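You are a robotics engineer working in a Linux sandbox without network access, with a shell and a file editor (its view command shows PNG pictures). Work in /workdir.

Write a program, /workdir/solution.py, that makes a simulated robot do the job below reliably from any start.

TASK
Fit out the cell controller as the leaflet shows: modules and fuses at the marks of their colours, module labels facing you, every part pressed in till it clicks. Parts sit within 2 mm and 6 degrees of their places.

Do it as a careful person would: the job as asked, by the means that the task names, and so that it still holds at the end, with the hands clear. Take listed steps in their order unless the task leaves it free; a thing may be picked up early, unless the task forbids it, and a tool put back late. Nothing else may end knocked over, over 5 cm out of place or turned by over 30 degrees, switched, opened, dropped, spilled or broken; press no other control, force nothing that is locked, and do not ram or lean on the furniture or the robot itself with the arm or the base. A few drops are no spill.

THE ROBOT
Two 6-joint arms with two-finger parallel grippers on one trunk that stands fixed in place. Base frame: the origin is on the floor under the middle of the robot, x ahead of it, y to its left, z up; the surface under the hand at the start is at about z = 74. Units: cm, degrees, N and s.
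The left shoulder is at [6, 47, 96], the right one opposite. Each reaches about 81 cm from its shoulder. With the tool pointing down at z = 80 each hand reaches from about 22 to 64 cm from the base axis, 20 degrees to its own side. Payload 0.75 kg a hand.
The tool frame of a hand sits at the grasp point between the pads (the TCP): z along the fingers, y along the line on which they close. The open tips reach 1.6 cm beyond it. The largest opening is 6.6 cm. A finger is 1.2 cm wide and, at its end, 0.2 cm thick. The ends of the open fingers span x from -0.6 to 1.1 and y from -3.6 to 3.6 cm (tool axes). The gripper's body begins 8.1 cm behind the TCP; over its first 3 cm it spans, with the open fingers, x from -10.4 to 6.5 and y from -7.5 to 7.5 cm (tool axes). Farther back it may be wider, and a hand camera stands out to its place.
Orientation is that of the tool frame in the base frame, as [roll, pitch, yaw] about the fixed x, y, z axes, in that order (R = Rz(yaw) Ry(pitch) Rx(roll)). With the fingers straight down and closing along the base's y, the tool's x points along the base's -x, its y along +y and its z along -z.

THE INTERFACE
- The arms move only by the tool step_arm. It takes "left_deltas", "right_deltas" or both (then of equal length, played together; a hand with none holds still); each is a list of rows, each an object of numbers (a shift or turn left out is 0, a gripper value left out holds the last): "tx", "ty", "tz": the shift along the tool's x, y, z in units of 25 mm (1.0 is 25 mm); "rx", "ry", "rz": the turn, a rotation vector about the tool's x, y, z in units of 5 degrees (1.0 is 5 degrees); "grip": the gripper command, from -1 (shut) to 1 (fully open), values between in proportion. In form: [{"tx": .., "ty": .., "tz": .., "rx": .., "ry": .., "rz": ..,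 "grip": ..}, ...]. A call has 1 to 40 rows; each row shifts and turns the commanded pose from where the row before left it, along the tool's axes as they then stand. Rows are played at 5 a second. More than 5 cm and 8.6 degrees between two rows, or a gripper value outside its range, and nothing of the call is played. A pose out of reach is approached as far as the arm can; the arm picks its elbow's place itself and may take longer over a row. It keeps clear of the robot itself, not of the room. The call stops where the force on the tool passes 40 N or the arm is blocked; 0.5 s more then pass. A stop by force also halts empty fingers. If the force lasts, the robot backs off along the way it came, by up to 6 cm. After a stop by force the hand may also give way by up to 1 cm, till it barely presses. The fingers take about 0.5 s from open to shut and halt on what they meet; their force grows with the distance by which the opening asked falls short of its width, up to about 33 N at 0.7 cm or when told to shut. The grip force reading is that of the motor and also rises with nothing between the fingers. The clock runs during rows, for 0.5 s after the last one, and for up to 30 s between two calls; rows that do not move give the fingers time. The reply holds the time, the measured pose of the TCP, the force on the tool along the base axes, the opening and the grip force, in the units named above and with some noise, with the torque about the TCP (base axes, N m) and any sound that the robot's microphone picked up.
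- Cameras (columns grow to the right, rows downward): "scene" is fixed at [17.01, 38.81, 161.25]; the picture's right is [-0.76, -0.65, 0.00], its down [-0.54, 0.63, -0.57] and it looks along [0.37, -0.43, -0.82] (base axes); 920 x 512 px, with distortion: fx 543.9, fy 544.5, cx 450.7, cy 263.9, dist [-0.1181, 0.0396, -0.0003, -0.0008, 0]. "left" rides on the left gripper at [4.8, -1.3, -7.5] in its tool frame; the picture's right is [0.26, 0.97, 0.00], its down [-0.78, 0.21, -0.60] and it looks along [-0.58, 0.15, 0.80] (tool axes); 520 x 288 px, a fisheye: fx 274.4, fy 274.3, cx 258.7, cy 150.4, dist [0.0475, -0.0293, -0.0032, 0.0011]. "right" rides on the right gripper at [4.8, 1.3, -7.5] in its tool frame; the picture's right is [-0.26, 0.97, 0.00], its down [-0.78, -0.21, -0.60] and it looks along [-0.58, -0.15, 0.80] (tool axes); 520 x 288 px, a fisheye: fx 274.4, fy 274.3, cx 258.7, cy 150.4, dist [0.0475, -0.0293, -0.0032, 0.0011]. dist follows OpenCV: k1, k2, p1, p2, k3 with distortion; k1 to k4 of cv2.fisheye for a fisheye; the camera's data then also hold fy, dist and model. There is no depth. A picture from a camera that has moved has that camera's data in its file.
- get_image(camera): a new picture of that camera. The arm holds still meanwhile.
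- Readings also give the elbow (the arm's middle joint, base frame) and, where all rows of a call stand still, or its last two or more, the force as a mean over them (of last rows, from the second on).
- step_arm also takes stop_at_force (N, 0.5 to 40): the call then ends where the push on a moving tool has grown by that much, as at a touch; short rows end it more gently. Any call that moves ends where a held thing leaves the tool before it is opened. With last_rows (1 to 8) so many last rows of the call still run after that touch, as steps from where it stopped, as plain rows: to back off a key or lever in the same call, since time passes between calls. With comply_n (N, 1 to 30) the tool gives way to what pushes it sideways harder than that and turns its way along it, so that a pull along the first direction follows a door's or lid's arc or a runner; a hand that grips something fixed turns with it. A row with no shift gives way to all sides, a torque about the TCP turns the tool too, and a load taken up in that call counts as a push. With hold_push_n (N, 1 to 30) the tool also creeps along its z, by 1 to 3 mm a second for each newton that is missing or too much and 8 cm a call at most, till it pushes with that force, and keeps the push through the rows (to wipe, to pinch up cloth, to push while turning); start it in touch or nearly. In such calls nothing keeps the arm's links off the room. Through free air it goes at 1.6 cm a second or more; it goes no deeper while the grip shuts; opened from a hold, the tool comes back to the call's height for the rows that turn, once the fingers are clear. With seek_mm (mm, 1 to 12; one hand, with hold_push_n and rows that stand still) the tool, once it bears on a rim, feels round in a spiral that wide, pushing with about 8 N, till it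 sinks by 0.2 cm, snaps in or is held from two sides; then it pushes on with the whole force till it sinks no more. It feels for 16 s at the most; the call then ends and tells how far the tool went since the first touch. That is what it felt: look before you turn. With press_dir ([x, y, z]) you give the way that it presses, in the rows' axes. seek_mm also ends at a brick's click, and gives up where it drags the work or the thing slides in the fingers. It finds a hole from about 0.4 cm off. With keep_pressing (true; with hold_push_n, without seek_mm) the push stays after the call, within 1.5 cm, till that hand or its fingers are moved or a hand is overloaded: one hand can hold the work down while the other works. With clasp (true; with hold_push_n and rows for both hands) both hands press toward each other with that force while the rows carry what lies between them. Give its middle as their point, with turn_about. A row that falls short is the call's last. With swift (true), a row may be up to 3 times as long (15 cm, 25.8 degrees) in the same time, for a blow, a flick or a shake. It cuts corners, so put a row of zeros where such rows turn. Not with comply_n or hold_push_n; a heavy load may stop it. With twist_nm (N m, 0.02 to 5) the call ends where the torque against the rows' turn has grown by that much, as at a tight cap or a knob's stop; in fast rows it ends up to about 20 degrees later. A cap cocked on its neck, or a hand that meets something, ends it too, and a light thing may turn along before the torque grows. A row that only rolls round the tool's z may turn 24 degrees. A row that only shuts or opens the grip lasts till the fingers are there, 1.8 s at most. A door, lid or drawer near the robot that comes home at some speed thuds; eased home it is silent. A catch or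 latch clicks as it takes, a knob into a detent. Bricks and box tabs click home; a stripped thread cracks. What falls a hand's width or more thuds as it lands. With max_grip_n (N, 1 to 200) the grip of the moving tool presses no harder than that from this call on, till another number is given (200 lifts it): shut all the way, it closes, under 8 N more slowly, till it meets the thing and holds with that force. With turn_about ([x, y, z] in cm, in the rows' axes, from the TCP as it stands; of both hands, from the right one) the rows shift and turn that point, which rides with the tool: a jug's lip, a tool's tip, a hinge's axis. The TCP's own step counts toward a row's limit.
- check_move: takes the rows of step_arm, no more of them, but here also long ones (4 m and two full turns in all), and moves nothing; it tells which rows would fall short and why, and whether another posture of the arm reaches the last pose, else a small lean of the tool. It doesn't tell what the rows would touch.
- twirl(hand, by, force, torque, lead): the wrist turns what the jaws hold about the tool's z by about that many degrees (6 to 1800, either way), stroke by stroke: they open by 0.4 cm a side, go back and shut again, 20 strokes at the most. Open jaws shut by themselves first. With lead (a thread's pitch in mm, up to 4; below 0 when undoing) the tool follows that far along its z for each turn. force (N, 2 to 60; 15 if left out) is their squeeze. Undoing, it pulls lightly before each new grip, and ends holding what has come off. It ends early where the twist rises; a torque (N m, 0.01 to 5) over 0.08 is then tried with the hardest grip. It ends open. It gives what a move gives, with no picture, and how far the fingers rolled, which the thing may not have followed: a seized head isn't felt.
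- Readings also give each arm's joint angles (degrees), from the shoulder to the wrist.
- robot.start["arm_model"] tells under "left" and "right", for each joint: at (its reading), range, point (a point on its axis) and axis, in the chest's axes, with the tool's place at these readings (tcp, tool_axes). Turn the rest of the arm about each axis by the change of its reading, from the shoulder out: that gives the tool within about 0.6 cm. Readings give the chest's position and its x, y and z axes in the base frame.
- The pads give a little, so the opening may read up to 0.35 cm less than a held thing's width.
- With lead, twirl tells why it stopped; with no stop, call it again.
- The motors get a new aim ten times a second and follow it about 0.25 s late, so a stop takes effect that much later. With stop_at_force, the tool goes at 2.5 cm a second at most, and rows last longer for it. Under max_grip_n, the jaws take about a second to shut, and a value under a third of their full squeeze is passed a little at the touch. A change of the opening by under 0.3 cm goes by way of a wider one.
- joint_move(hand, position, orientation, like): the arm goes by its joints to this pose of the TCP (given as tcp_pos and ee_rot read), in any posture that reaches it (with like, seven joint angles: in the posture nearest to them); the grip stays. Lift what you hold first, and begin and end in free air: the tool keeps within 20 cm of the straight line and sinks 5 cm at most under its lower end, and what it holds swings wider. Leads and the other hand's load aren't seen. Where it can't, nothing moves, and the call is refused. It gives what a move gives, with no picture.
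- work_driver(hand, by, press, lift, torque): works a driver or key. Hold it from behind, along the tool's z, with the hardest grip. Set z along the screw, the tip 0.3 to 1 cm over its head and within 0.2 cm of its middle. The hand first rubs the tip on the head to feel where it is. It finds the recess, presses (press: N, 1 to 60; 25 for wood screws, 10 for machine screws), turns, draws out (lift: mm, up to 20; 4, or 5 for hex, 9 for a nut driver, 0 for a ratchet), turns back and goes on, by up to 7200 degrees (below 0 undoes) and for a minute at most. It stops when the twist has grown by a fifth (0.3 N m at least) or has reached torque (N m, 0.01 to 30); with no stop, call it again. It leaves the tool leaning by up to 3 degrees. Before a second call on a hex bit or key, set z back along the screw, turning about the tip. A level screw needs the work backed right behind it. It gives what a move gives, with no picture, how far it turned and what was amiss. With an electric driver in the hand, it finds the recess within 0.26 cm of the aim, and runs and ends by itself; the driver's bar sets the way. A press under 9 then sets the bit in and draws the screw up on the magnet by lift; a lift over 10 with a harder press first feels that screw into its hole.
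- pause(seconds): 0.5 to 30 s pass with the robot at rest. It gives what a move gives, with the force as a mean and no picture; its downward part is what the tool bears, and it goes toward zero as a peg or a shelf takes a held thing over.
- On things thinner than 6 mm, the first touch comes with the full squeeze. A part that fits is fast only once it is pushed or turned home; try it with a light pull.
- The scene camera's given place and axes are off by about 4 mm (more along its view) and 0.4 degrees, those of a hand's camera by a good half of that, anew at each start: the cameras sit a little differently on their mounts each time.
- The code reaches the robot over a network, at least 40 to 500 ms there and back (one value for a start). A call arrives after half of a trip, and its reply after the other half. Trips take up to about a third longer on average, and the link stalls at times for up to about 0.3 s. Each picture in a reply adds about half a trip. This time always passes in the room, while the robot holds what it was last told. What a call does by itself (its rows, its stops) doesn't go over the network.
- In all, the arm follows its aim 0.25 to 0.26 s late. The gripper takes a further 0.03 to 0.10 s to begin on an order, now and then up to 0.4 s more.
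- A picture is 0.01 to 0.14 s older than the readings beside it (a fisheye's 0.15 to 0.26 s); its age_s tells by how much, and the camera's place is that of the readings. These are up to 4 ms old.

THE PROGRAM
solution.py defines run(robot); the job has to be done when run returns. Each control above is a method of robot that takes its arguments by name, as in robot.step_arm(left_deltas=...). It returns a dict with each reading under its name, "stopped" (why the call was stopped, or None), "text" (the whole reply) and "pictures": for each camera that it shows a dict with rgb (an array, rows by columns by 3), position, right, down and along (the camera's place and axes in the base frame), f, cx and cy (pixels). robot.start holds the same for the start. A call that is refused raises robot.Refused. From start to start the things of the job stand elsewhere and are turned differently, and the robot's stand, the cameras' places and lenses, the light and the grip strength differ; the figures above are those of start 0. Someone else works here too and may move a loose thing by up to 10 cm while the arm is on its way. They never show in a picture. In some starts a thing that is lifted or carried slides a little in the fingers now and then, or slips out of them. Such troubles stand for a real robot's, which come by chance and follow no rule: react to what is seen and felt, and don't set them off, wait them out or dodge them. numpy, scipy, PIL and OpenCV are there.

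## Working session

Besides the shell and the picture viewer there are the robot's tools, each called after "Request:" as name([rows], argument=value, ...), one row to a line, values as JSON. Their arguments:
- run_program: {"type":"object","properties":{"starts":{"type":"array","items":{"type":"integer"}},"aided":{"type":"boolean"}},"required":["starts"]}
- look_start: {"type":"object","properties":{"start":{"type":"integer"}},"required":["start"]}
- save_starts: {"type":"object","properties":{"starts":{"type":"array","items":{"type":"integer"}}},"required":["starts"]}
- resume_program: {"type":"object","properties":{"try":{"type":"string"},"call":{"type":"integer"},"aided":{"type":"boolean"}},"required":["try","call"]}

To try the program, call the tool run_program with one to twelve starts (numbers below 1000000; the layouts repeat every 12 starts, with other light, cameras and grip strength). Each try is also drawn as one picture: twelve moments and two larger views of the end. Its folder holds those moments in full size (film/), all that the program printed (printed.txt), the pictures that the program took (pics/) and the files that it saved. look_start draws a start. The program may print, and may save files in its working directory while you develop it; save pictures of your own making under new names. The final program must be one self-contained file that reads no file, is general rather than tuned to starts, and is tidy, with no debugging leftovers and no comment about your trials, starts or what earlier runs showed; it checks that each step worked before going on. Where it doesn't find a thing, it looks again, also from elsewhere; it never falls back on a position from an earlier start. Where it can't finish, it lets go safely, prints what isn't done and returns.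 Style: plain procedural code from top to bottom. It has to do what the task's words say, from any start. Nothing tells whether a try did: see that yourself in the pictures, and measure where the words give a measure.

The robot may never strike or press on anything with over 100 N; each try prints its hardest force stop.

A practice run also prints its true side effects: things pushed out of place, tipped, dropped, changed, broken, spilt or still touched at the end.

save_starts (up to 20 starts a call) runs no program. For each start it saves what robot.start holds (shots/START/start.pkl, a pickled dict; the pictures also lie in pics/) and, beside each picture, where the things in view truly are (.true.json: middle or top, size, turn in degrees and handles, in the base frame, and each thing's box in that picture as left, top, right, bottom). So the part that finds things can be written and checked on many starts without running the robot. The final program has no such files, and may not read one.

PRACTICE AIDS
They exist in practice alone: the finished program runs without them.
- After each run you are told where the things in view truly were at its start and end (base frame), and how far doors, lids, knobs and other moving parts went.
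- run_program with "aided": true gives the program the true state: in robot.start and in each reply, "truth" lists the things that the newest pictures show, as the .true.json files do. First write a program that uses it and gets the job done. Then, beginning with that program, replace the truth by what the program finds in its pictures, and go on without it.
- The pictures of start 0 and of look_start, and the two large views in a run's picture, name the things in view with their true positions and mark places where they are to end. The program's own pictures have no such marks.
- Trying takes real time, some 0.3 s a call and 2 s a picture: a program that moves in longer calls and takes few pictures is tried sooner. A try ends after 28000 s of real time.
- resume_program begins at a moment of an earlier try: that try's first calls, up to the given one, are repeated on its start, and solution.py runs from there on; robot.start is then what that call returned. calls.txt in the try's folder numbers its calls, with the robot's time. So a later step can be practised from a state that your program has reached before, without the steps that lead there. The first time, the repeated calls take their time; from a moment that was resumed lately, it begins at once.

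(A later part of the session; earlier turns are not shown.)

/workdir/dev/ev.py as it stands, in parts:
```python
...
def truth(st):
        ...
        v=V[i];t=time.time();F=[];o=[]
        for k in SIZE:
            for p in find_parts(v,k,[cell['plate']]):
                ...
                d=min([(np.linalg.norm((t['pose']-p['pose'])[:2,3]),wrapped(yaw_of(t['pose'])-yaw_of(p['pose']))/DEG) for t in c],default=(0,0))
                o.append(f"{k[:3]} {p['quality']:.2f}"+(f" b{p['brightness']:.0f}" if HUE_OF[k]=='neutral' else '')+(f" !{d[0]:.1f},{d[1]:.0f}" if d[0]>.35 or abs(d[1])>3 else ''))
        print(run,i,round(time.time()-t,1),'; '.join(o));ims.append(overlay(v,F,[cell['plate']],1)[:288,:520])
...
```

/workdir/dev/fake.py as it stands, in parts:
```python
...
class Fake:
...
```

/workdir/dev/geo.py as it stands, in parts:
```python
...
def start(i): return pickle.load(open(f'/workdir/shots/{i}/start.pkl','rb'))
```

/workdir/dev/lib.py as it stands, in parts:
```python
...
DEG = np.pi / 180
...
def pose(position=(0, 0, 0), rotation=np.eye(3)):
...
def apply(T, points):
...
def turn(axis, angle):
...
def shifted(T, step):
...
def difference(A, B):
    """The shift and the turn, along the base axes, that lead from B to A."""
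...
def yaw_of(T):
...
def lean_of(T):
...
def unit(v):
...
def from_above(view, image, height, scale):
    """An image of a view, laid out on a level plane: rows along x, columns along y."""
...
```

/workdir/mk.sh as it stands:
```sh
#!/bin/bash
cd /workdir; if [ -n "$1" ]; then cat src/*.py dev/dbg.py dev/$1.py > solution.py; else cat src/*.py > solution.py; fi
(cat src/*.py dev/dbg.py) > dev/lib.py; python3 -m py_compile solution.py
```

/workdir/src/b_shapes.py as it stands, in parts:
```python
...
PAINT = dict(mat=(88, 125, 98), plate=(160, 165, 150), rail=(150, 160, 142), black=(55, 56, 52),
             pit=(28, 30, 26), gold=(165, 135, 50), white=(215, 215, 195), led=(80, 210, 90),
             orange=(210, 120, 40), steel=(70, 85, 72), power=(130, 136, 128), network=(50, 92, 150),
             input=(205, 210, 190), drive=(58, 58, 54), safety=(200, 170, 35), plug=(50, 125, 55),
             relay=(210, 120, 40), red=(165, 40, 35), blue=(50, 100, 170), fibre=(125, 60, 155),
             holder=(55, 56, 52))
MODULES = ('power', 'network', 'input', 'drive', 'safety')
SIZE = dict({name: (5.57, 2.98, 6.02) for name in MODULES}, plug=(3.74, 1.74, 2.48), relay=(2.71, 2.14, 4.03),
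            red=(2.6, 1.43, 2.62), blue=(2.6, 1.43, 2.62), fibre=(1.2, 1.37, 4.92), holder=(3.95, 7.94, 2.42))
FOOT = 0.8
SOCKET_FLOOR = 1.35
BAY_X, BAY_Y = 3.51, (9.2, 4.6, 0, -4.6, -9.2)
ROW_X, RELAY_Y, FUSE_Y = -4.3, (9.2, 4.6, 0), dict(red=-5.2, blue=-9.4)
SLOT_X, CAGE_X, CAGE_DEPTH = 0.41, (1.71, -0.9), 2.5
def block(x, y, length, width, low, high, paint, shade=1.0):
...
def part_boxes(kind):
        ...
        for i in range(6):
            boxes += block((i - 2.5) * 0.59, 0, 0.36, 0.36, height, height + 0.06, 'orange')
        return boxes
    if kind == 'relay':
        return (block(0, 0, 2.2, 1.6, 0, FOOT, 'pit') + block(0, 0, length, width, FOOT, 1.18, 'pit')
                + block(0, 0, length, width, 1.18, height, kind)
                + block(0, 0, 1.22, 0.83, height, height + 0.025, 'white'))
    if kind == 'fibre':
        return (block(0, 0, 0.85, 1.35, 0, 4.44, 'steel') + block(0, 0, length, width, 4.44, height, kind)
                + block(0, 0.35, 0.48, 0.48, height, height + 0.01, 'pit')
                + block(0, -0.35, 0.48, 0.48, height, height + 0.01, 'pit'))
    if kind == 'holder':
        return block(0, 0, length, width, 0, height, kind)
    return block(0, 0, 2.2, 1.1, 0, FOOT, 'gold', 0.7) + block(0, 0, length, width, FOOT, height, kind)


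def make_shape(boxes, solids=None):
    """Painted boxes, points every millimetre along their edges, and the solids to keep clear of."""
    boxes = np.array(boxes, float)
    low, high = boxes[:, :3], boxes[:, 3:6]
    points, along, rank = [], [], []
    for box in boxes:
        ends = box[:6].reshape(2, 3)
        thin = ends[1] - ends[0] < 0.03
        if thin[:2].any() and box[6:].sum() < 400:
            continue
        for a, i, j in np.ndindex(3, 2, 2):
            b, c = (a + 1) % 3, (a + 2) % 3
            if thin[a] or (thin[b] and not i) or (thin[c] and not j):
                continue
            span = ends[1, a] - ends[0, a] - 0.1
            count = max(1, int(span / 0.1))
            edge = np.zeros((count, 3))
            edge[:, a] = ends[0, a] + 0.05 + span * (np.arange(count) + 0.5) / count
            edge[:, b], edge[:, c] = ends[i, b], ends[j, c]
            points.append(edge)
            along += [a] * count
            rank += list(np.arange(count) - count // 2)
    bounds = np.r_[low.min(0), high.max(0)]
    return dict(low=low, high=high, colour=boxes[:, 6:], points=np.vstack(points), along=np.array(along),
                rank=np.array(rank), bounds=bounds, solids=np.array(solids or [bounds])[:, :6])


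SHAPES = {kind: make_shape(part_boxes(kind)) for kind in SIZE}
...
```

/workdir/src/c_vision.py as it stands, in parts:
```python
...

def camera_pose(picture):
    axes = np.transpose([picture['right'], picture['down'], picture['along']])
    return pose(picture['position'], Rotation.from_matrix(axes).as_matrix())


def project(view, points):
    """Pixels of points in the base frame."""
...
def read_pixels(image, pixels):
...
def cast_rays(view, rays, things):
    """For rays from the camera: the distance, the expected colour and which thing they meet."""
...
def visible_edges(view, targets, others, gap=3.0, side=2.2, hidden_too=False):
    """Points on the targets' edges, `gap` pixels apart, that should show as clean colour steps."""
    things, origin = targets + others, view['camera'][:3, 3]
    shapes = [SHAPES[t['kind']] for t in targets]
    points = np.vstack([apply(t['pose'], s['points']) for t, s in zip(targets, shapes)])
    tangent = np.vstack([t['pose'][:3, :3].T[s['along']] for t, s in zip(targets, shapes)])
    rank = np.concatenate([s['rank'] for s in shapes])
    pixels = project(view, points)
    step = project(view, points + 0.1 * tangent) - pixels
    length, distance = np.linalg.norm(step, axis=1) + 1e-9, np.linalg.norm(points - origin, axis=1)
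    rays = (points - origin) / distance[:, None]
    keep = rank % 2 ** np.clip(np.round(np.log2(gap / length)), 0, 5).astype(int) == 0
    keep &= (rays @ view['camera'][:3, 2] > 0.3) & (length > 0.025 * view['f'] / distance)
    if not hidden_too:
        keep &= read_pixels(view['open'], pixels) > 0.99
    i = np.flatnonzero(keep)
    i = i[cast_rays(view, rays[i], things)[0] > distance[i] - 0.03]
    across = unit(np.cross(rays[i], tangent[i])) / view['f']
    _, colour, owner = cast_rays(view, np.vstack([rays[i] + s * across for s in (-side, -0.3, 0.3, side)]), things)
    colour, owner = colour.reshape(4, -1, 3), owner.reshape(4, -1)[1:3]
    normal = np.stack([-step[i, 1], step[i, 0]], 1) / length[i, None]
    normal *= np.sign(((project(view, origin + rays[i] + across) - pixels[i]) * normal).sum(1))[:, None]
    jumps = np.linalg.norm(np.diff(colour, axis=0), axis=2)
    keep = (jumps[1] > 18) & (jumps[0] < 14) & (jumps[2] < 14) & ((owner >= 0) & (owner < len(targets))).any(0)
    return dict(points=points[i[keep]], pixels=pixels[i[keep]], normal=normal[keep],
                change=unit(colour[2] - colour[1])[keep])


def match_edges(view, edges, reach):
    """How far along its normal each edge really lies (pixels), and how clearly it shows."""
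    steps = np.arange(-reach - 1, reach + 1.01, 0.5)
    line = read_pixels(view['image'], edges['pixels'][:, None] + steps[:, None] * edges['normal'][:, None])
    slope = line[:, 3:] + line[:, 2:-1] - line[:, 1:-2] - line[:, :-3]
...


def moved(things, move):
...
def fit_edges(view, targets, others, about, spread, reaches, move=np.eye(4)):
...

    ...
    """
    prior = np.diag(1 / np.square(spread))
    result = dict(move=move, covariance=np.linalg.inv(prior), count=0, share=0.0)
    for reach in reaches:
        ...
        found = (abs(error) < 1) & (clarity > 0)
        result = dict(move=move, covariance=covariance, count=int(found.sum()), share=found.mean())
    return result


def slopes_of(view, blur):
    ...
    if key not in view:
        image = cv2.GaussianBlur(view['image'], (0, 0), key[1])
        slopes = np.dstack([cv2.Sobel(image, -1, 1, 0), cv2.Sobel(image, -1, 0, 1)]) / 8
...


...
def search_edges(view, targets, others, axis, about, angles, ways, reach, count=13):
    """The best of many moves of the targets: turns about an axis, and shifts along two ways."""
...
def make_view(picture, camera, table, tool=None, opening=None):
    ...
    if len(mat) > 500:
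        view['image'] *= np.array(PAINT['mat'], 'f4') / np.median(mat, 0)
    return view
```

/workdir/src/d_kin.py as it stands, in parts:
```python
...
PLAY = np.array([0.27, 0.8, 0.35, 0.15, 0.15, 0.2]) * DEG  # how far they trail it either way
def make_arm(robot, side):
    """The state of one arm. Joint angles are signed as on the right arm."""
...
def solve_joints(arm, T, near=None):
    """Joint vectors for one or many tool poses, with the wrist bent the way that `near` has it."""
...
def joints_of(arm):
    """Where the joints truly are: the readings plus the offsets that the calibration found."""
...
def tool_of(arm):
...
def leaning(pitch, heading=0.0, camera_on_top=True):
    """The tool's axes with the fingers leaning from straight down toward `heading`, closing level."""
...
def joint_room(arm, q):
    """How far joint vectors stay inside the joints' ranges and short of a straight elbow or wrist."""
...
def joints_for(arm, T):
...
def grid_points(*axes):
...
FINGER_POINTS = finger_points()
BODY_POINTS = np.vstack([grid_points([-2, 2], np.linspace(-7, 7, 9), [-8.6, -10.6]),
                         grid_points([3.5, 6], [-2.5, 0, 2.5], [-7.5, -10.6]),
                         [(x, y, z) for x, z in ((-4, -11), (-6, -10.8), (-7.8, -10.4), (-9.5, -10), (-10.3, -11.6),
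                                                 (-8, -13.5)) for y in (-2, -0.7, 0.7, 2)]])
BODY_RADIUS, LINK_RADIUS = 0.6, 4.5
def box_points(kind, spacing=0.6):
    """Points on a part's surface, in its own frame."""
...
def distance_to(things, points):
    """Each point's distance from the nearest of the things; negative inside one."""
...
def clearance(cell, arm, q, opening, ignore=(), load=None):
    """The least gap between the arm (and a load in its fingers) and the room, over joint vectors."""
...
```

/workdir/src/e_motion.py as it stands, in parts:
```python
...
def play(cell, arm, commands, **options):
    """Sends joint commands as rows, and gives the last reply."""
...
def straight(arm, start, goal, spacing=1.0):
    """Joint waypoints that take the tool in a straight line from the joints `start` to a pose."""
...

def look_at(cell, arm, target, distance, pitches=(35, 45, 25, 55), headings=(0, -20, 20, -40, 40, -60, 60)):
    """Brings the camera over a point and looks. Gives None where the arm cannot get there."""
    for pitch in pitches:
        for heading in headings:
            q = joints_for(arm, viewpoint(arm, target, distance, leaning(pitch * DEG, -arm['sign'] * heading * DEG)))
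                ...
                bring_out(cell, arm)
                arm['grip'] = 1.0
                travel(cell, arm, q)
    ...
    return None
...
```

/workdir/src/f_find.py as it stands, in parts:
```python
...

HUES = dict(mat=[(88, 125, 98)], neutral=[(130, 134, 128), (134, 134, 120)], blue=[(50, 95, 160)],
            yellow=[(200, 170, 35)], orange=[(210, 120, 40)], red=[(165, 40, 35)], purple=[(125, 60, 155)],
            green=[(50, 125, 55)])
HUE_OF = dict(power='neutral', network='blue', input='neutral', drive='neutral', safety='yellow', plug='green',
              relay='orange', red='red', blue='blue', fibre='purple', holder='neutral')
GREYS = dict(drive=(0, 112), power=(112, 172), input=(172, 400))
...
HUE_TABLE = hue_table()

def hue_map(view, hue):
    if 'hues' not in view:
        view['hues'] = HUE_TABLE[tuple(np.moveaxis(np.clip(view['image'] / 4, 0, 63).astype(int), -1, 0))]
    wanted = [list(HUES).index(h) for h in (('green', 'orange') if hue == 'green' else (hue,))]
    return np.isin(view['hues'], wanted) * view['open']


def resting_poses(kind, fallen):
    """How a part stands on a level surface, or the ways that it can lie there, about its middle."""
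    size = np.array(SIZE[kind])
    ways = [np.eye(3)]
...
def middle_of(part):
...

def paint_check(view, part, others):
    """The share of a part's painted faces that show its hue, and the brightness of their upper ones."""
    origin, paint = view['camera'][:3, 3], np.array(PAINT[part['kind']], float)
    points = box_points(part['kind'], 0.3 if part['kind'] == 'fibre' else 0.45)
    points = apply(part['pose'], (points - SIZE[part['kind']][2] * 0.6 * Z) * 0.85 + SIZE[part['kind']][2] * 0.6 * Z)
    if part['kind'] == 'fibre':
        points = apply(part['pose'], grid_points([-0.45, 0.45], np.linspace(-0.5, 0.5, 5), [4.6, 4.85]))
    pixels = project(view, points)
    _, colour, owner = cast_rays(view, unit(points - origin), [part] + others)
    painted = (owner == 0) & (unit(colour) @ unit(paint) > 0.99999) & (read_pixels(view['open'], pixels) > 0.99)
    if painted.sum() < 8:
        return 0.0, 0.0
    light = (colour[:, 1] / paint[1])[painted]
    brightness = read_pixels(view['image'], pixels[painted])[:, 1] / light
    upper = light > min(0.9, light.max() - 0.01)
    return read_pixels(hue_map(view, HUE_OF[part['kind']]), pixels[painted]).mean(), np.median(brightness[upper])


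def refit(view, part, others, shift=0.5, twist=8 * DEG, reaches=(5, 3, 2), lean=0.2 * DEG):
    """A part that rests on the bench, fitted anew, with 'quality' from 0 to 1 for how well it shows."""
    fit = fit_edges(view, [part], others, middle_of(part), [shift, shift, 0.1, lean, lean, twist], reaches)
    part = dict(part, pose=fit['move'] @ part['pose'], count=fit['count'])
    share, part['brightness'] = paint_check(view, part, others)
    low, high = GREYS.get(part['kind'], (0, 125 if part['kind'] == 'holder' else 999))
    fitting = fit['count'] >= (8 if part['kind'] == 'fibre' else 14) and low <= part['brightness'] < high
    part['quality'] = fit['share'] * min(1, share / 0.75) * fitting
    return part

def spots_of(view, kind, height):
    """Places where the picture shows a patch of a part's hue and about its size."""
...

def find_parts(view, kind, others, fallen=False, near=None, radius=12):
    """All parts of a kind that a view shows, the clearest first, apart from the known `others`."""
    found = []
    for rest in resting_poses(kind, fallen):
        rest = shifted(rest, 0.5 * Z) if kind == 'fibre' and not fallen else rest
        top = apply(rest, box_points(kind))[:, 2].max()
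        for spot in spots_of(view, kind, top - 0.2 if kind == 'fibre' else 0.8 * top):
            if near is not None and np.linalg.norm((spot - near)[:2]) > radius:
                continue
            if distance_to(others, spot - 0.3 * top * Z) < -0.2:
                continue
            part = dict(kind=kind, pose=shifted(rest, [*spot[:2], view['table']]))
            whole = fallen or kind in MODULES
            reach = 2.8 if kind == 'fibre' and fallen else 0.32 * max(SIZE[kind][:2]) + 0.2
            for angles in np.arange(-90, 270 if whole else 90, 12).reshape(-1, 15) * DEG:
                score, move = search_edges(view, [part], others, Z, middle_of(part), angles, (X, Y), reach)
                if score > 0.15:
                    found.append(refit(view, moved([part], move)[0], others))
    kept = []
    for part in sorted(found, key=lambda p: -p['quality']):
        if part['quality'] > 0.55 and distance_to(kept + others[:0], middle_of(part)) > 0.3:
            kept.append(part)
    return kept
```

View /workdir/v/a.png

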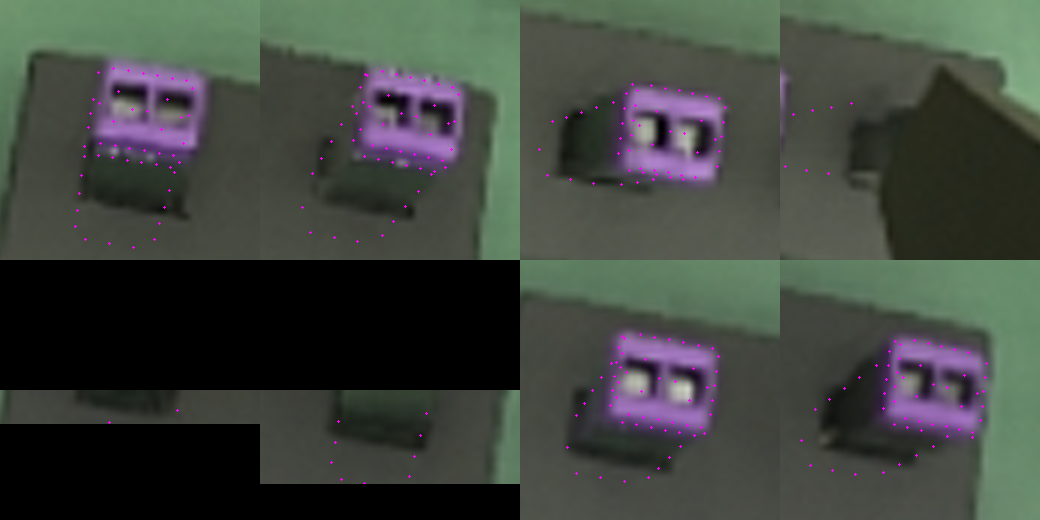

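```bash
cd /workdir/src; cat > ../dev/ed.py <<'E'
def sub(f,a,b,n=1):
    f='/workdir/src/'+f;s=open(f).read();assert s.count(a)>=1,(f,a[:60]);assert n==0 or s.count(a)==n,(f,a[:60],s.count(a));open(f,'w').write(s.replace(a,b))
def redef(f,name,text):
    import re
    f='/workdir/src/'+f;s=open(f).read();m=re.search(r'^def %s\(.*?(?=^\S|\Z)'%name,s,re.S|re.M)
    i=m.start();j=re.compile(r'^\S',re.M).search(s,s.index('\n',i));j=j.start() if j else len(s)
    open(f,'w').write(s[:i]+(text.strip('\n')+'\n\n\n' if text else '')+s[j:])
E
cd ../dev; python3 - <<'E'
from ed import *
sub('b_shapes.py',"""        return (block(0, 0, 0.85, 1.35, 0, 4.44, 'steel') + block(0, 0, length, width, 4.44, height, kind)
                + block(0, 0.35, 0.48, 0.48, height, height + 0.01, 'pit')
                + block(0, -0.35, 0.48, 0.48, height, height + 0.01, 'pit'))
""","""        return block(0, 0, 0.85, 1.35, 0, 4.44, 'steel') + block(0, 0, length, width, 4.44, height, kind)
""")
sub('b_shapes.py',"if thin[:2].any() and box[6:].sum() < 400:","if thin[:2].any() and box[6:].sum() < 400 or tuple(box[6:]) == PAINT['steel']:")
sub('b_shapes.py',"plug=(50, 125, 55)","plug=(66, 135, 70)")
sub('b_shapes.py',"fibre=(125, 60, 155)","fibre=(135, 85, 165)")
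sub('c_vision.py',"""
def camera_pose(""","""
CONTRAST = (1.6 * np.eye(3) - 0.8 / 3).astype('f4')     # gloss and shade make hue a surer cue than brightness


def camera_pose(""")
sub('c_vision.py',"change=unit(colour[2] - colour[1])[keep])","change=unit((colour[2] - colour[1]) @ CONTRAST)[keep])")
sub('c_vision.py',"line = read_pixels(view['image'],","line = read_pixels(view['contrast'],")
sub('c_vision.py',"image = cv2.GaussianBlur(view['image'], (0, 0), key[1])","image = cv2.GaussianBlur(view['contrast'], (0, 0), key[1])")
sub('c_vision.py',"""        view['image'] *= np.array(PAINT['mat'], 'f4') / np.median(mat, 0)
""","""        view['image'] *= np.array(PAINT['mat'], 'f4') / np.median(mat, 0)
    view['contrast'] = view['image'] @ CONTRAST
    view['image'] = np.where(picture['rgb'] > 247, np.maximum(view['image'], 225), view['image'])
""")
sub('f_find.py',"""HUES = dict(mat=[(88, 125, 98)], neutral=[(130, 134, 128), (134, 134, 120)], blue=[(50, 95, 160)],
            yellow=[(200, 170, 35)], orange=[(210, 120, 40)], red=[(165, 40, 35)], purple=[(125, 60, 155)],
            green=[(50, 125, 55)])""","""HUES = dict(mat=[(88, 125, 98), (100, 136, 108)], neutral=[(128, 140, 130), (134, 138, 122)],
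            blue=[(54, 97, 150)], yellow=[(195, 180, 45)], orange=[(205, 125, 50)], red=[(165, 45, 38)],
            purple=[(130, 75, 160)], green=[(55, 128, 60), (82, 138, 86)])""")
redef('f_find.py','hue_map','''
def hue_map(view, hue):
    """1 where a picture shows a hue. A plug's row of buttons counts as part of its green."""
    if 'hues' not in view:
        view['hues'] = HUE_TABLE[tuple(np.moveaxis(np.clip(view['image'] / 4, 0, 63).astype(int), -1, 0))]
    shown = (view['hues'] == list(HUES).index(hue)).astype('f4')
    if hue == 'green':
        shown = cv2.morphologyEx(shown, cv2.MORPH_CLOSE, np.ones((9, 9)))
    return shown * view['open']
''')
redef('f_find.py','paint_check','''
def paint_check(view, part, others):
    """The share of a part's painted faces that show its hue, and the brightness of their upper ones."""
    kind, origin = part['kind'], view['camera'][:3, 3]
    paint, centre = np.array(PAINT[kind], float), SIZE[kind][2] * 0.6 * Z
    points = (box_points(kind, 0.45) - centre) * 0.85 + centre
    if kind == 'fibre':
        points = grid_points([-0.45, 0.45], np.linspace(-0.5, 0.5, 5), [4.7, 4.9])
    leds = grid_points([-2.4, -2.26], [-0.8, 0, 0.8], [6.07]) if kind in MODULES else points[:0]
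    points = apply(part['pose'], np.vstack([points, leds]))
    pixels = project(view, points)
    _, colour, owner = cast_rays(view, unit(points - origin), [part] + others)
    shown = (owner == 0) & (read_pixels(view['open'], pixels) > 0.99)
    painted, lit = (shown & (unit(colour) @ unit(np.array(p, float)) > 0.99999) for p in (paint, PAINT['led']))
    if painted.sum() < 8:
        return 0.0, 0.0
    light = (colour[:, 1] / paint[1])[painted]
    brightness = read_pixels(view['image'], pixels[painted])[:, 1] / light
    share = read_pixels(hue_map(view, HUE_OF[kind]), pixels[painted]).mean()
    if kind in MODULES and part['pose'][2, 2] > 0.9:
        glow = read_pixels(view['image'], pixels[lit]) if lit.any() else np.ones((1, 3))
        share *= 1 if np.median(glow[:, 1] / (glow[:, [0, 2]].max(1) + 1)) > 1.25 else 0.4
    return share, np.median(brightness[light > min(0.9, light.max() - 0.01)])
''')
redef('f_find.py','spots_of','''
def spots_of(view, kind, height, others):
    """Places where the picture shows a patch of a part's hue that no known thing explains."""
    scale, shown = 4, hue_map(view, HUE_OF[kind])
    if kind in GREYS:
        low, high = GREYS[kind]
        shown *= (view['image'][..., 1] > 0.45 * low) & (view['image'][..., 1] < high)
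    for thing in others:
        for solid in SHAPES[thing['kind']]['solids'] if thing['kind'] == 'plate' or thing.get('seated') else ():
            corners = project(view, apply(thing['pose'], grid_points(*np.linspace(solid[:3], solid[3:], 5).T)))
            cv2.fillConvexPoly(shown, cv2.convexHull(np.rint(corners).astype(np.int32)), 0)
    patch, points = from_above(view, shown, height, scale)
    window = int(0.9 * min(SIZE[kind][:2]) * scale) | 1
    near = cv2.GaussianBlur(cv2.blur(patch, (window, window)), (0, 0), window / 3)
    strong = (near > (0.2 if kind == 'fibre' else 0.4)) & (cv2.blur(patch, (14 * scale + 1,) * 2) < 0.45)
    strong &= np.linalg.norm((points - view['camera'][:3, 3])[..., :2], axis=-1) < 1.3 * (
        view['camera'][2, 3] - view['table'])
    spots, points = [], points[strong][np.argsort(-near[strong])]
    while len(points):
        spots.append(points[0])
        points = points[np.linalg.norm(points - points[0], axis=1) > min(SIZE[kind][:2])]
    return spots
''')
redef('f_find.py','find_parts','''
def find_parts(view, kind, others, fallen=False, near=None, radius=12):
    """All parts of a kind that a view shows, the clearest first, apart from the known `others`."""
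    found = []
    for rest in resting_poses(kind, fallen):
        top = apply(rest, box_points(kind))[:, 2].max()
        for spot in spots_of(view, kind, top if kind == 'fibre' else 0.8 * top, others):
            sure = [part for part in found if part['quality'] > 0.8]
            if near is not None and np.linalg.norm((spot - near)[:2]) > radius:
                continue
            if distance_to(sure, spot) < 0.8 or distance_to(others, spot - 0.3 * top * Z) < -0.2:
                continue
            part = dict(kind=kind, pose=shifted(rest, [*spot[:2], view['table']]))
            reach = 2.8 if kind == 'fibre' and fallen else 0.32 * max(SIZE[kind][:2]) + 0.2
            for angles in np.arange(-45, 315 if fallen or kind in MODULES else 135, 10).reshape(-1, 9) * DEG:
                score, move = search_edges(view, [part], others, Z, middle_of(part), angles, (X, Y), reach)
                if score > 0.2:
                    found.append(refit(view, moved([part], move)[0], others))
    kept = []
    for part in sorted(found, key=lambda p: -p['quality']):
        if part['quality'] > 0.55 and distance_to(kept, middle_of(part)) > 0.3:
            if part['pose'][0, 0] < 0 and not fallen and kind not in MODULES:
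                part['pose'] = part['pose'] @ pose(rotation=turn(Z, np.pi))
            kept.append(part)
    return kept
''')
sub('f_find.py',"part['quality'] = fit['share'] * min(1, share / 0.75) * fitting","part['quality'] = fit['share'] * min(1, share / 0.6) * fitting * (1 - 0.1 * min(fit['scatter'], 1))")
sub('c_vision.py',"result = dict(move=move, covariance=np.linalg.inv(prior), count=0, share=0.0)","result = dict(move=move, covariance=np.linalg.inv(prior), count=0, share=0.0, scatter=1.0)")
sub('c_vision.py',"result = dict(move=move, covariance=covariance, count=int(found.sum()), share=found.mean())","result = dict(move=move, covariance=covariance, count=int(found.sum()), share=found.mean(),\n                      scatter=np.minimum(abs(error), 1).mean())")
E
sed -i "s/if d\[0\]>.35 or abs(d\[1\])>3/if d[0]>1 or abs(d[1])>5/; s/for k in SIZE:/for k in list(SIZE)[:-1]:/" ev.py; ../mk.sh exp2; python3 ev.py 008_start7 008_start2
```

```text
008_start7 10 0.6 plu 0.81; plu 0.81; plu 0.67; rel 0.96; rel 0.94; red 0.98
008_start7 11 2.1 plu 0.87; plu 0.81; rel 0.97; rel 0.94; red 0.98; blu 0.80
008_start7 12 1.8 plu 0.91; plu 0.82; rel 0.82 !0.6,-81; red 0.97; blu 0.98
008_start7 13 0.8 plu 0.93; plu 0.88; plu 0.73; plu 0.59; rel 0.82; rel 0.81; red 0.86
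008_start7 14 1.7 net 0.89; dri 0.92 b59; plu 0.97; plu 0.83; plu 0.80; rel 0.86
008_start7 25 1.3 pow 0.74 b156; net 0.87; inp 0.83 b225; plu 0.73; plu 0.66; rel 0.90 !0.2,-101; rel 0.86
008_start7 26 2.1 net 0.79; dri 0.95 b71; blu 0.66 !52.6,42; blu 0.56 !51.9,42; fib 0.99 !0.3,90; fib 0.75
008_start7 27 3.0 net 0.83; dri 0.87 b83; saf 0.88; fib 0.97
008_start7 28 1.0 net 0.87; dri 0.80 b72; saf 0.82
008_start7 29 1.1 net 0.84; dri 0.70 b68
008_start7 30 10.5 pow 0.62 b146; net 0.60; inp 0.91 b195; dri 0.98 b62; saf 0.95; rel 0.93; blu 0.61 !0.4,38; blu 0.58 !50.7,36
008_start2 10 0.8 dri 0.78 b53; plu 0.80; rel 0.84; red 0.98
008_start2 11 2.4 saf 0.62; rel 0.98; rel 0.98; rel 0.92 !0.4,9; red 0.98; blu 0.98
008_start2 12 2.3 plu 0.74; plu 0.68; rel 0.92; red 0.98; blu 0.91
008_start2 13 1.3 plu 0.82; plu 0.81; plu 0.78; plu 0.72; rel 0.95; rel 0.93; red 0.98
008_start2 14 2.3 pow 0.76 b158; net 0.94; dri 0.94 b60; plu 0.94; plu 0.85; rel 0.97; rel 0.93
008_start2 25 1.5 pow 0.87 b152; net 0.90; inp 0.76 b179; plu 0.79; rel 0.98; red 0.56 !0.9,25; blu 0.56 !44.7,-15
008_start2 26 2.8 net 0.86; dri 0.91 b72; saf 0.90
008_start2 27 3.6 inp 0.86 b220; saf 0.90; fib 0.98
008_start2 28 1.7 net 0.94; inp 0.88 b213; saf 0.94
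008_start2 29 1.3 pow 0.93 b164; net 0.93; rel 0.91 !0.7,-13
008_start2 30 7.1 pow 0.95 b142 !1.6,0; rel 0.58 !1.9,92
```

```bash
cd /workdir/dev; python3 - <<'E'
from ed import *
sub('f_find.py',"""            part = dict(kind=kind, pose=shifted(rest, [*spot[:2], view['table']]))
            reach = 2.8 if kind == 'fibre' and fallen else 0.32 * max(SIZE[kind][:2]) + 0.2
            for angles in np.arange(-45, 315 if fallen or kind in MODULES else 135, 10).reshape(-1, 9) * DEG:
""","""            part = dict(kind=kind, pose=shifted(rest, [*spot[:2], view['table']]))
            reach = 2.8 if kind == 'fibre' and fallen else 0.32 * max(SIZE[kind][:2]) + 0.2
            quarters = np.arange(-45, 315 if fallen or kind in MODULES else 135, 10).reshape(-1, 9) * DEG
            for holder in holders if kind == 'fibre' and not fallen else ():
                if distance_to([holder], part['pose'][:3, 3] + Z) < 0.3:
                    part['pose'], quarters = shifted(part['pose'], HOLDER_FLOOR * Z), [[yaw_of(holder['pose'])]]
            for angles in quarters:
""")
sub('f_find.py',"""    found = []
    for rest in resting""","""    found, holders = [], [thing for thing in others if thing['kind'] == 'holder']
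    for rest in resting""")
sub('b_shapes.py',"SOCKET_FLOOR = 1.35","SOCKET_FLOOR, HOLDER_FLOOR = 1.35, 0.5")
sub('f_find.py',"min(1, share / 0.6)","min(1, share / (0.9 if part['kind'] == 'fibre' else 0.6))")
sub('f_find.py',"if painted.sum() < 8:\n        return 0.0, 0.0","if painted.sum() < 8:\n        return np.nan, 0.0")
sub('f_find.py',"fitting = fit['count'] >=","fitting = share > 0 and fit['count'] >=")
sub('f_find.py',"* fitting * (1 - 0.1","* bool(fitting) * (1 - 0.1")
open('../src/f_find.py','a').write('''def forget(cell, thing):
    cell['things'] = [other for other in cell['things'] if other is not thing]


def loose_parts(cell, kind=None):
    return [thing for thing in cell['things'] if 'merit' in thing and kind in (None, thing['kind'])]


def note_parts(cell, view, kinds, fallen=False, near=None, radius=12):
    """Brings what is known of the loose things up to date with a view. Gives those that it shows."""
    for thing in loose_parts(cell):
        others = [other for other in cell['things'] if other is not thing]
        close = np.linalg.norm(middle_of(thing) - view['camera'][:3, 3]) < 35
        if close and thing['kind'] != 'fibre' and paint_check(view, thing, others)[0] < 0.15:
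            forget(cell, thing)
    shown = []
    for kind in kinds:
        others = [t for t in cell['things'] if 'merit' not in t or any(t is s for s in shown)
                  or t['kind'] == 'holder' != kind]
        if kind == 'holder':
            caps = spots_of(view, 'fibre', SIZE['fibre'][2], others)
            parts = [part for cap in caps[:2] for part in find_parts(view, kind, others, near=cap, radius=4)
                     if distance_to([part], cap - 3.5 * Z) < 0][:1]
        else:
            parts = find_parts(view, kind, others, fallen, near, radius)
        for part in parts:
            part['merit'] = part['quality'] ** 2 * np.sqrt(part['count'])
            rivals = [t for t in loose_parts(cell) if {t['kind'], kind} != {'holder', 'fibre'}
                      and min(distance_to([t], middle_of(part)), distance_to([part], middle_of(t))) < 0.4]
            if all(part['merit'] > (0.7 if t['kind'] == kind else 1.0) * t['merit'] for t in rivals):
                for rival in rivals:
                    forget(cell, rival)
                cell['things'].append(part)
                shown.append(part)
    return shown


def survey(cell, arm, kinds, fallen=False, shift=0.0):
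    """Looks over an arm's half of the bench, with the fingers shut so that they hide little."""
    middle = cell['plate']['pose'][1, 3]
    for x, aside in ((42, 4), (42, 19), (42, 32), (54, 31), (64, 28), (57, 18)):
        target = np.array([x + shift, middle - arm['sign'] * (aside - shift), cell['table'] + 2])
        view = look_at(cell, arm, target, 28, grip=-0.95)
        if view:
            note_parts(cell, view, kinds, fallen)


''')
sub('e_motion.py',"def look_at(cell, arm, target, distance, pitches=(35, 45, 25, 55), headings=(0, -20, 20, -40, 40, -60, 60)):","def look_at(cell, arm, target, distance, grip=1.0):")
sub('e_motion.py',"for pitch in pitches:\n        for heading in headings:","for pitch in (35, 45, 25, 55):\n        for heading in (0, 20, -20, 40, -40, 60):")
sub('e_motion.py',"arm['grip'] = 1.0","arm['grip'] = grip")
redef('e_motion.py','correct','''
def correct(cell, arm, goal, gain=1.0, pace=0.8):
    """One step of the joint commands toward a tool pose, taking up the play of joints that turn back."""
    error = solve_joints(arm, goal, joints_of(arm)) - joints_of(arm)
    heading = np.where(abs(error) > 0.3 * PLAY, np.sign(error), arm['heading'])
    start = arm['command'] + 0.85 * PLAY * (heading - arm['heading'])
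    arm['heading'] = heading
    count = 2 + int(max(np.linalg.norm(difference(goal, tool_of(arm))[:3]) / pace, abs(error).max() / (3 * DEG)))
    commands = np.linspace(start, start + gain * error, count)
    commands[:, 2] = np.maximum(commands[:, 2], arm['bend'] + 5 * DEG)
    return play(cell, arm, np.clip(commands, arm['low'] + 0.5 * DEG, arm['high'] - 0.5 * DEG))
''')
open('../src/g_plan.py','w').write('''# ---------------------------------------------------------------- planning grasps

TIP = np.array([0.3, 0, 1.0])       # the middle of the fingertips' touch, in the tool frame
GRIP_POINTS = dict({name: [(0, 0, 4.8), (0, 0, 5.4), (-1.3, 0, 5.0), (1.3, 0, 5.0)] for name in MODULES},
                   plug=[(0, 0, 1.95)], relay=[(0, 0, 2.6), (0, 0, 3.4)], red=[(0, 0, 1.95)],
                   blue=[(0, 0, 1.95)], fibre=[(0, 0, 4.3)])
STAGING_COST = 6.0


def grasps_of(kind):
    """Tool poses in a part's frame, the width that each one grips, its cost, and whether it suits inserting."""
    poses, widths, costs, inserts = [], [], [], []
    for number, point in enumerate(GRIP_POINTS[kind]):
        for across, on_top in np.ndindex(2, 2):
            for angle in range(-180, 180, 5):
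                insert = on_top and not across and 10 <= angle <= 65
                if insert or angle % 15 == 0 and not (across and point[0]):
                    rotation = leaning(angle * DEG, across * np.pi / 2, on_top)
                    poses.append(pose(point - rotation @ TIP, rotation))
                    widths.append(SIZE[kind][1 - across])
                    costs.append(min(number, 2) + across * (1.0 + 2.0 * (kind in MODULES)))
                    inserts.append(insert and not point[0])
    return np.array(poses), np.array(widths), np.array(costs), np.array(inserts, bool)


def posture_costs(cell, arm, tools):
    """What speaks against holding the tool at each of many poses; infinite where it cannot be done."""
    costs = np.full(len(tools), np.inf)
    i = np.flatnonzero(tools[:, 2, 2] < -0.4)
    hand = np.vstack([FINGER_POINTS[:8], BODY_POINTS[-24:]])
    lowest = tools[i, 2, :3] @ hand.T + tools[i, 2, 3:] - np.r_[[0.0] * 8, [BODY_RADIUS] * 24]
    i = i[lowest.min(1) > cell['table'] + 0.05]
    if len(i):
        q = joints_for(arm, tools[i])
        read = (q - arm['offset']) / DEG
        cost = (np.maximum(40 - read[:, 2], 0) / 8) ** 2 + (np.maximum(30 - read[:, 4], 0) / 12) ** 2
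        cost += (np.maximum(read[:, 1] - 61, 0) / 3) ** 2 + (np.maximum(abs(read[:, 5]) - 160, 0) / 8) ** 2
        cost += (np.arccos(-tools[i, 2, 2]) / (50 * DEG)) ** 2
        cost += 1.0 * (tools[i, 2, 0] < -0.1) + 0.7 * (read[:, 5] * arm['sign'] > 60)
        costs[i] = np.where(joint_room(arm, q) > 4 * DEG, cost, np.inf)
    return costs


def widest_gap(cell, arm, tool, width, ignore):
    """How far the fingers can stand off a part on each side while they come down on it; 0 if not at all."""
    q = joints_for(arm, tool)
    way = np.vstack([q, straight(arm, q, shifted(tool, 6 * Z), 1.0)])
    for gap in np.minimum((1.0, 0.7, 0.45, 0.25), (6.6 - width) / 2):
        if clearance(cell, arm, way, width + 2 * gap, ignore) > (0.2 if gap > 0.5 else 0.03):
            return gap
    return 0.0


def staging_poses(cell, part, fallen):
    """Free places on the bench, in front of the backplane and near the part, to set it down for a new grip."""
    plate, kind = cell['plate']['pose'], part['kind']
    spots = apply(plate, grid_points(np.arange(-21, -10, 2.0), np.arange(-9, 16, 3.0), [0.0]))
    spots = np.vstack([spots, apply(plate, grid_points(np.arange(-18, 7, 6.0), [-28, -20, 20, 27], [0.0]))])
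    others = [thing for thing in cell['things'] if thing is not part]
    room = distance_to(others, spots + 0.3 * Z) - np.hypot(*SIZE[kind][:2]) / 2
    keep = np.argsort(-np.minimum(room, 3.5), kind='stable')[:max(1, (room > 0.8).sum())]
    poses = [pose(spots[i], turn(Z, yaw * DEG)) for i in keep[:40] for yaw in (-45, -30, -15, 0, 15, 30)]
    costs = [0.4 * max(0, 3.5 - room[i]) for i in keep[:40] for _ in range(6)]
    roomy = [i for i in keep if room[i] > 3][::4][:5] if fallen or abs(yaw_of(part['pose'])) > 60 * DEG else []
    for rest in resting_poses(kind, False) + resting_poses(kind, True)[:2] * bool(fallen):
        poses += [pose(spots[i], turn(Z, yaw * DEG)) @ rest for i in roomy for yaw in range(0, 360, 30)]
    return np.array(poses), np.r_[costs, np.ones(len(poses) - len(costs))]


def plan_move(cell, part, seat):
    """The cheapest first leg of a part's way to its seat, which may lead over the bench for a new grip.

    Gives the arm, the grasp, its width, the fingers' gaps at both ends, the pose where the leg ends,
    whether that is the seat, and the cost of the whole way; or None.
    """
    grasps, widths, grasp_costs, inserts = grasps_of(part['kind'])
    stages, stage_costs = staging_poses(cell, part, lean_of(part['pose']) > 30 * DEG)
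    places = np.array([part['pose'], seat, *stages])
    tools = places[:, None] @ grasps
    costs = np.stack([posture_costs(cell, arm, tools.reshape(-1, 4, 4)).reshape(tools.shape[:2])
                      for arm in cell['arms']], 1) + grasp_costs / 2
    costs[1, :, ~inserts] = np.inf
    costs = costs.reshape(len(places), -1)
    usable = np.flatnonzero(np.isfinite(costs).any(0))
    costs, gaps = costs[:, usable], {}
    for _ in range(1500):
        onward, routes = costs[1], []
        for _ in range(4):
            leaving = costs[2:] + onward
            through = costs[2:] + (leaving.min(1) + stage_costs + STAGING_COST)[:, None]
            routes.append((costs[0] + onward, leaving, through))
            onward = through.min(0)
            if routes[-1][0].min() < (len(routes) + 0.5) * STAGING_COST:
                break
        legs = int(np.argmin([route[0].min() for route in routes]))
        total, grasp = routes[legs][0].min(), routes[legs][0].argmin()
        if not np.isfinite(total):
            return None
        stops = [(0, grasp)]
        for _, leaving, through in routes[:legs][::-1]:
            stage = through[:, grasp].argmin()
            stops.append((stage + 2, grasp))
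            grasp = leaving[stage].argmin()
            stops.append((stage + 2, grasp))
        stops.append((1, grasp))
        settled = True
        for place, column in stops:
            if (place, column) not in gaps:
                side, g = divmod(usable[column], len(grasps))
                gap = gaps[place, column] = widest_gap(cell, cell['arms'][side], tools[place, g], widths[g], [part])
                wanted = 0.45 if place == 1 else min(1.0, (6.6 - widths[g]) / 2)
                costs[place, column] += 8 * max(0, wanted - gap) ** 2 if gap else np.inf
                settled &= gap >= wanted
        if settled:
            side, g = divmod(usable[stops[0][1]], len(grasps))
            return dict(arm=cell['arms'][side], grasp=grasps[g], width=widths[g], gaps=(gaps[stops[0]], gaps[stops[1]]),
                        goal=places[stops[1][0]], final=legs == 0, cost=total)
    return None


def job_list():
    """The parts in the leaflet's order, each with its seat on the backplane and the module that it sits in."""
    top = SOCKET_FLOOR + SIZE['power'][2]
    bays = dict(zip(MODULES, BAY_Y))
    jobs = [(name, name + ' module', (BAY_X, y, SOCKET_FLOOR), None) for name, y in bays.items()]
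    jobs += [('fibre', name + ' transceiver', (BAY_X + x, bays['network'], top - CAGE_DEPTH), 'network')
             for name, x in zip(('rear', 'front'), CAGE_X)]
    jobs += [('plug', 'plug of the %s module' % name, (BAY_X + SLOT_X, y, top - FOOT), name)
             for name, y in bays.items() if name != 'network']
    jobs += [('relay', 'relay %d' % (i + 1), (ROW_X, y, SOCKET_FLOOR), None) for i, y in enumerate(RELAY_Y)]
    jobs += [(name, name + ' fuse', (ROW_X, y, SOCKET_FLOOR), None) for name, y in FUSE_Y.items()]
    return [dict(kind=kind, name=name, seat=pose(seat), host=host) for kind, name, seat, host in jobs]


''')
E
../mk.sh exp2; cat > pl.py <<'E'
from ev import *
from fake import Fake
PX=[(54.9,-6.6),(55.7,-6.2),(53.9,-6),(55.5,-6),(55.1,-5.7),(56.8,-5.8),(54.3,-6.3),(55.3,-6.1),(54.9,-6.1),(54.9,-6),(55.4,-6),(55.7,-5.6)]
def world(i):
    f=Fake(i);cell=dict(table=74.,arms=[make_arm(f,s) for s in('left','right')],plate=dict(kind='plate',pose=pose([*PX[i],74])))
    cell['zones']=[dict(kind='plate',pose=np.eye(4),solids=np.array([[-30,-35,0,19.5,35,84]])),dict(kind='plate',pose=cell['plate']['pose'],solids=np.array([[12,-25,0,40,14,35]]))]
    T=truth(i)
    for t,k in zip([t for t in T if t['kind']=='fuse'],('red','blue')): t['kind']=k
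    F=[t['pose'] for t in T if t['kind']=='fibre'];H=F[0].copy();H[:3,3]=(F[0][:3,3]+F[1][:3,3])/2;H[2,3]=74
    cell['things']=[cell['plate']]+[dict(t,merit=1) for t in T+[dict(kind='holder',pose=H)]];return cell
def show(m,part):
    a=m['arm'];T=part['pose']@m['grasp'];q=joints_for(a,m['goal']@m['grasp'])/DEG;g=m['grasp']
    return f"{a['side'][0]}{np.arccos(-T[2,2])/DEG:.0f}{'x' if abs(g[0,1])>.5 else ''}{'u' if T[2,0]<-.1 else ''}"+(f"g{m['gaps'][0]:.1f}" if m['gaps'][0]<1 else '')+(f"[{q[1]:.0f},{q[2]:.0f}]" if m['final'] and (q[1]>62 or q[2]<36) else '')+('' if m['final'] else '>')
if __name__=='__main__':
  for i in map(int,sys.argv[1:]):
    cell=world(i);o=[];t0=time.time()
    for job in job_list():
        seat=cell['plate']['pose']@job['seat'];s=job['kind'][:3]+' '
        for n in range(5):
            M=[(plan_move(cell,p,seat),p) for p in loose_parts(cell,job['kind'])];M=[x for x in M if x[0]]
            if not M: s+='FAIL';p=loose_parts(cell,job['kind'])[0];p['pose']=seat;p.pop('merit');break
            m,p=min(M,key=lambda x:x[0]['cost']);s+=show(m,p);p['pose']=m['goal']
            if m['final']: p.pop('merit');break
        o.append(s)
    print(i,round(time.time()-t0),'; '.join(o),flush=True)
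E
python3 pl.py 0 1 2 3 4 5 > /tmp/a & python3 pl.py 6 7 8 9 10 11 >/tmp/b; wait; cat /tmp/a /tmp/b
```

```text
0 4 pow l45[63,45]; net FAIL; inp l0>r30; dri l0>r15; saf FAIL; fib l20>r55[64,44]; fib l30>r40[62,39]; plu r0>l45[62,43]; plu r30; plu r20; plu r15; rel r45[65,46]; rel r55; rel FAIL; red r10; blu FAIL
1 4 pow l50[63,48]; net FAIL; inp l0>r35; dri FAIL; saf l10>r10; fib l40>r60[66,42]; fib FAIL; plu r0>l45[63,41]; plu r40; plu r30g0.7; plu r45; rel r0>l20; rel FAIL; rel FAIL; red r10; blu r25
2 9 pow l40; net FAIL; inp l0>r25[63,38]; dri l0>r15; saf l25>r10; fib l35>r55[63,45]; fib l55[65,40]; plu r0>l40; plu r30; plu r40; plu r50; rel r45[65,46]; rel r20; rel r15; red r10; blu FAIL
3 9 pow l55[62,53]; net FAIL; inp l0>r35; dri l15u>r20; saf l45>r10; fib FAIL; fib l40>r50; plu r0>l45; plu r35; plu r45; plu r0>r15; rel r0>l20; rel r25; rel FAIL; red r10; blu r30
4 9 pow l45; net FAIL; inp l0>r35; dri FAIL; saf l25>r10; fib l20>r60[66,42]; fib l25>r50; plu r0>l40[62,40]; plu r35; plu r20; plu r15; rel r0>l15; rel r25; rel FAIL; red r10; blu r60xu>r10
5 4 pow FAIL; net FAIL; inp l0>r40; dri l10>r25; saf l0>r15; fib FAIL; fib l60xu>r55[64,43]; plu r0>l50[63,44]; plu r40; plu r25; plu r15; rel r0>l25; rel r30[62,44]; rel r15; red r20; blu r30
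6 12 pow l35[66,36]; net FAIL; inp l0>r25[63,37]; dri FAIL; saf l20>r10; fib l35>r55[63,45]; fib l50>r40; plu r0>l40; plu r30; plu r25; plu FAIL; rel r55[65,51]; rel FAIL; rel FAIL; red r15; blu r35
7 8 pow l45[63,45]; net FAIL; inp l0>r30[62,40]; dri l0>r20; saf l0>r10; fib l30>r60[65,43]; fib l45>r45[62,41]; plu r0>l45; plu r35; plu r20; plu r10; rel r50[66,45]; rel r30; rel FAIL; red r0>r10; blu FAIL
8 8 pow l45[62,47]; net FAIL; inp l0>r30; dri l0>r20; saf l10>r10; fib l25>r55[65,41]; fib l35>r45; plu r0>l45; plu r30; plu r40; plu FAIL; rel r45[66,43]; rel r30; rel FAIL; red r0>r10; blu r10
9 5 pow l45[62,47]; net FAIL; inp l0>r30; dri l30>r20; saf l0>r10; fib l20>r55[65,41]; fib l25>r45; plu r0>l40[62,39]; plu r30; plu r20; plu r10; rel r45[66,43]; rel r25; rel r55; red r10; blu r25
10 7 pow l45[63,45]; net FAIL; inp l0>r35; dri FAIL; saf l30u>r10; fib l25>r60[66,43]; fib l30>r45[63,40]; plu r0>l45; plu r45; plu r20; plu r0>r15; rel r0>l20; rel r25; rel r10; red r35; blu FAIL
11 4 pow l50; net FAIL; inp l0>r35; dri l0>r20; saf l15>r15; fib FAIL; fib l40>r50[63,42]; plu r0>l45; plu r45; plu r0x>r25; plu FAIL; rel r0>l20; rel r30; rel FAIL; red r10; blu FAIL/workdir/dev/lib.py:1087: RuntimeWarning: invalid value encountered in arccos
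  cost += (np.arccos(-tools[i, 2, 2]) / (50 * DEG)) ** 2
/workdir/dev/lib.py:1087: RuntimeWarning: invalid value encountered in arccos
  cost += (np.arccos(-tools[i, 2, 2]) / (50 * DEG)) ** 2
```

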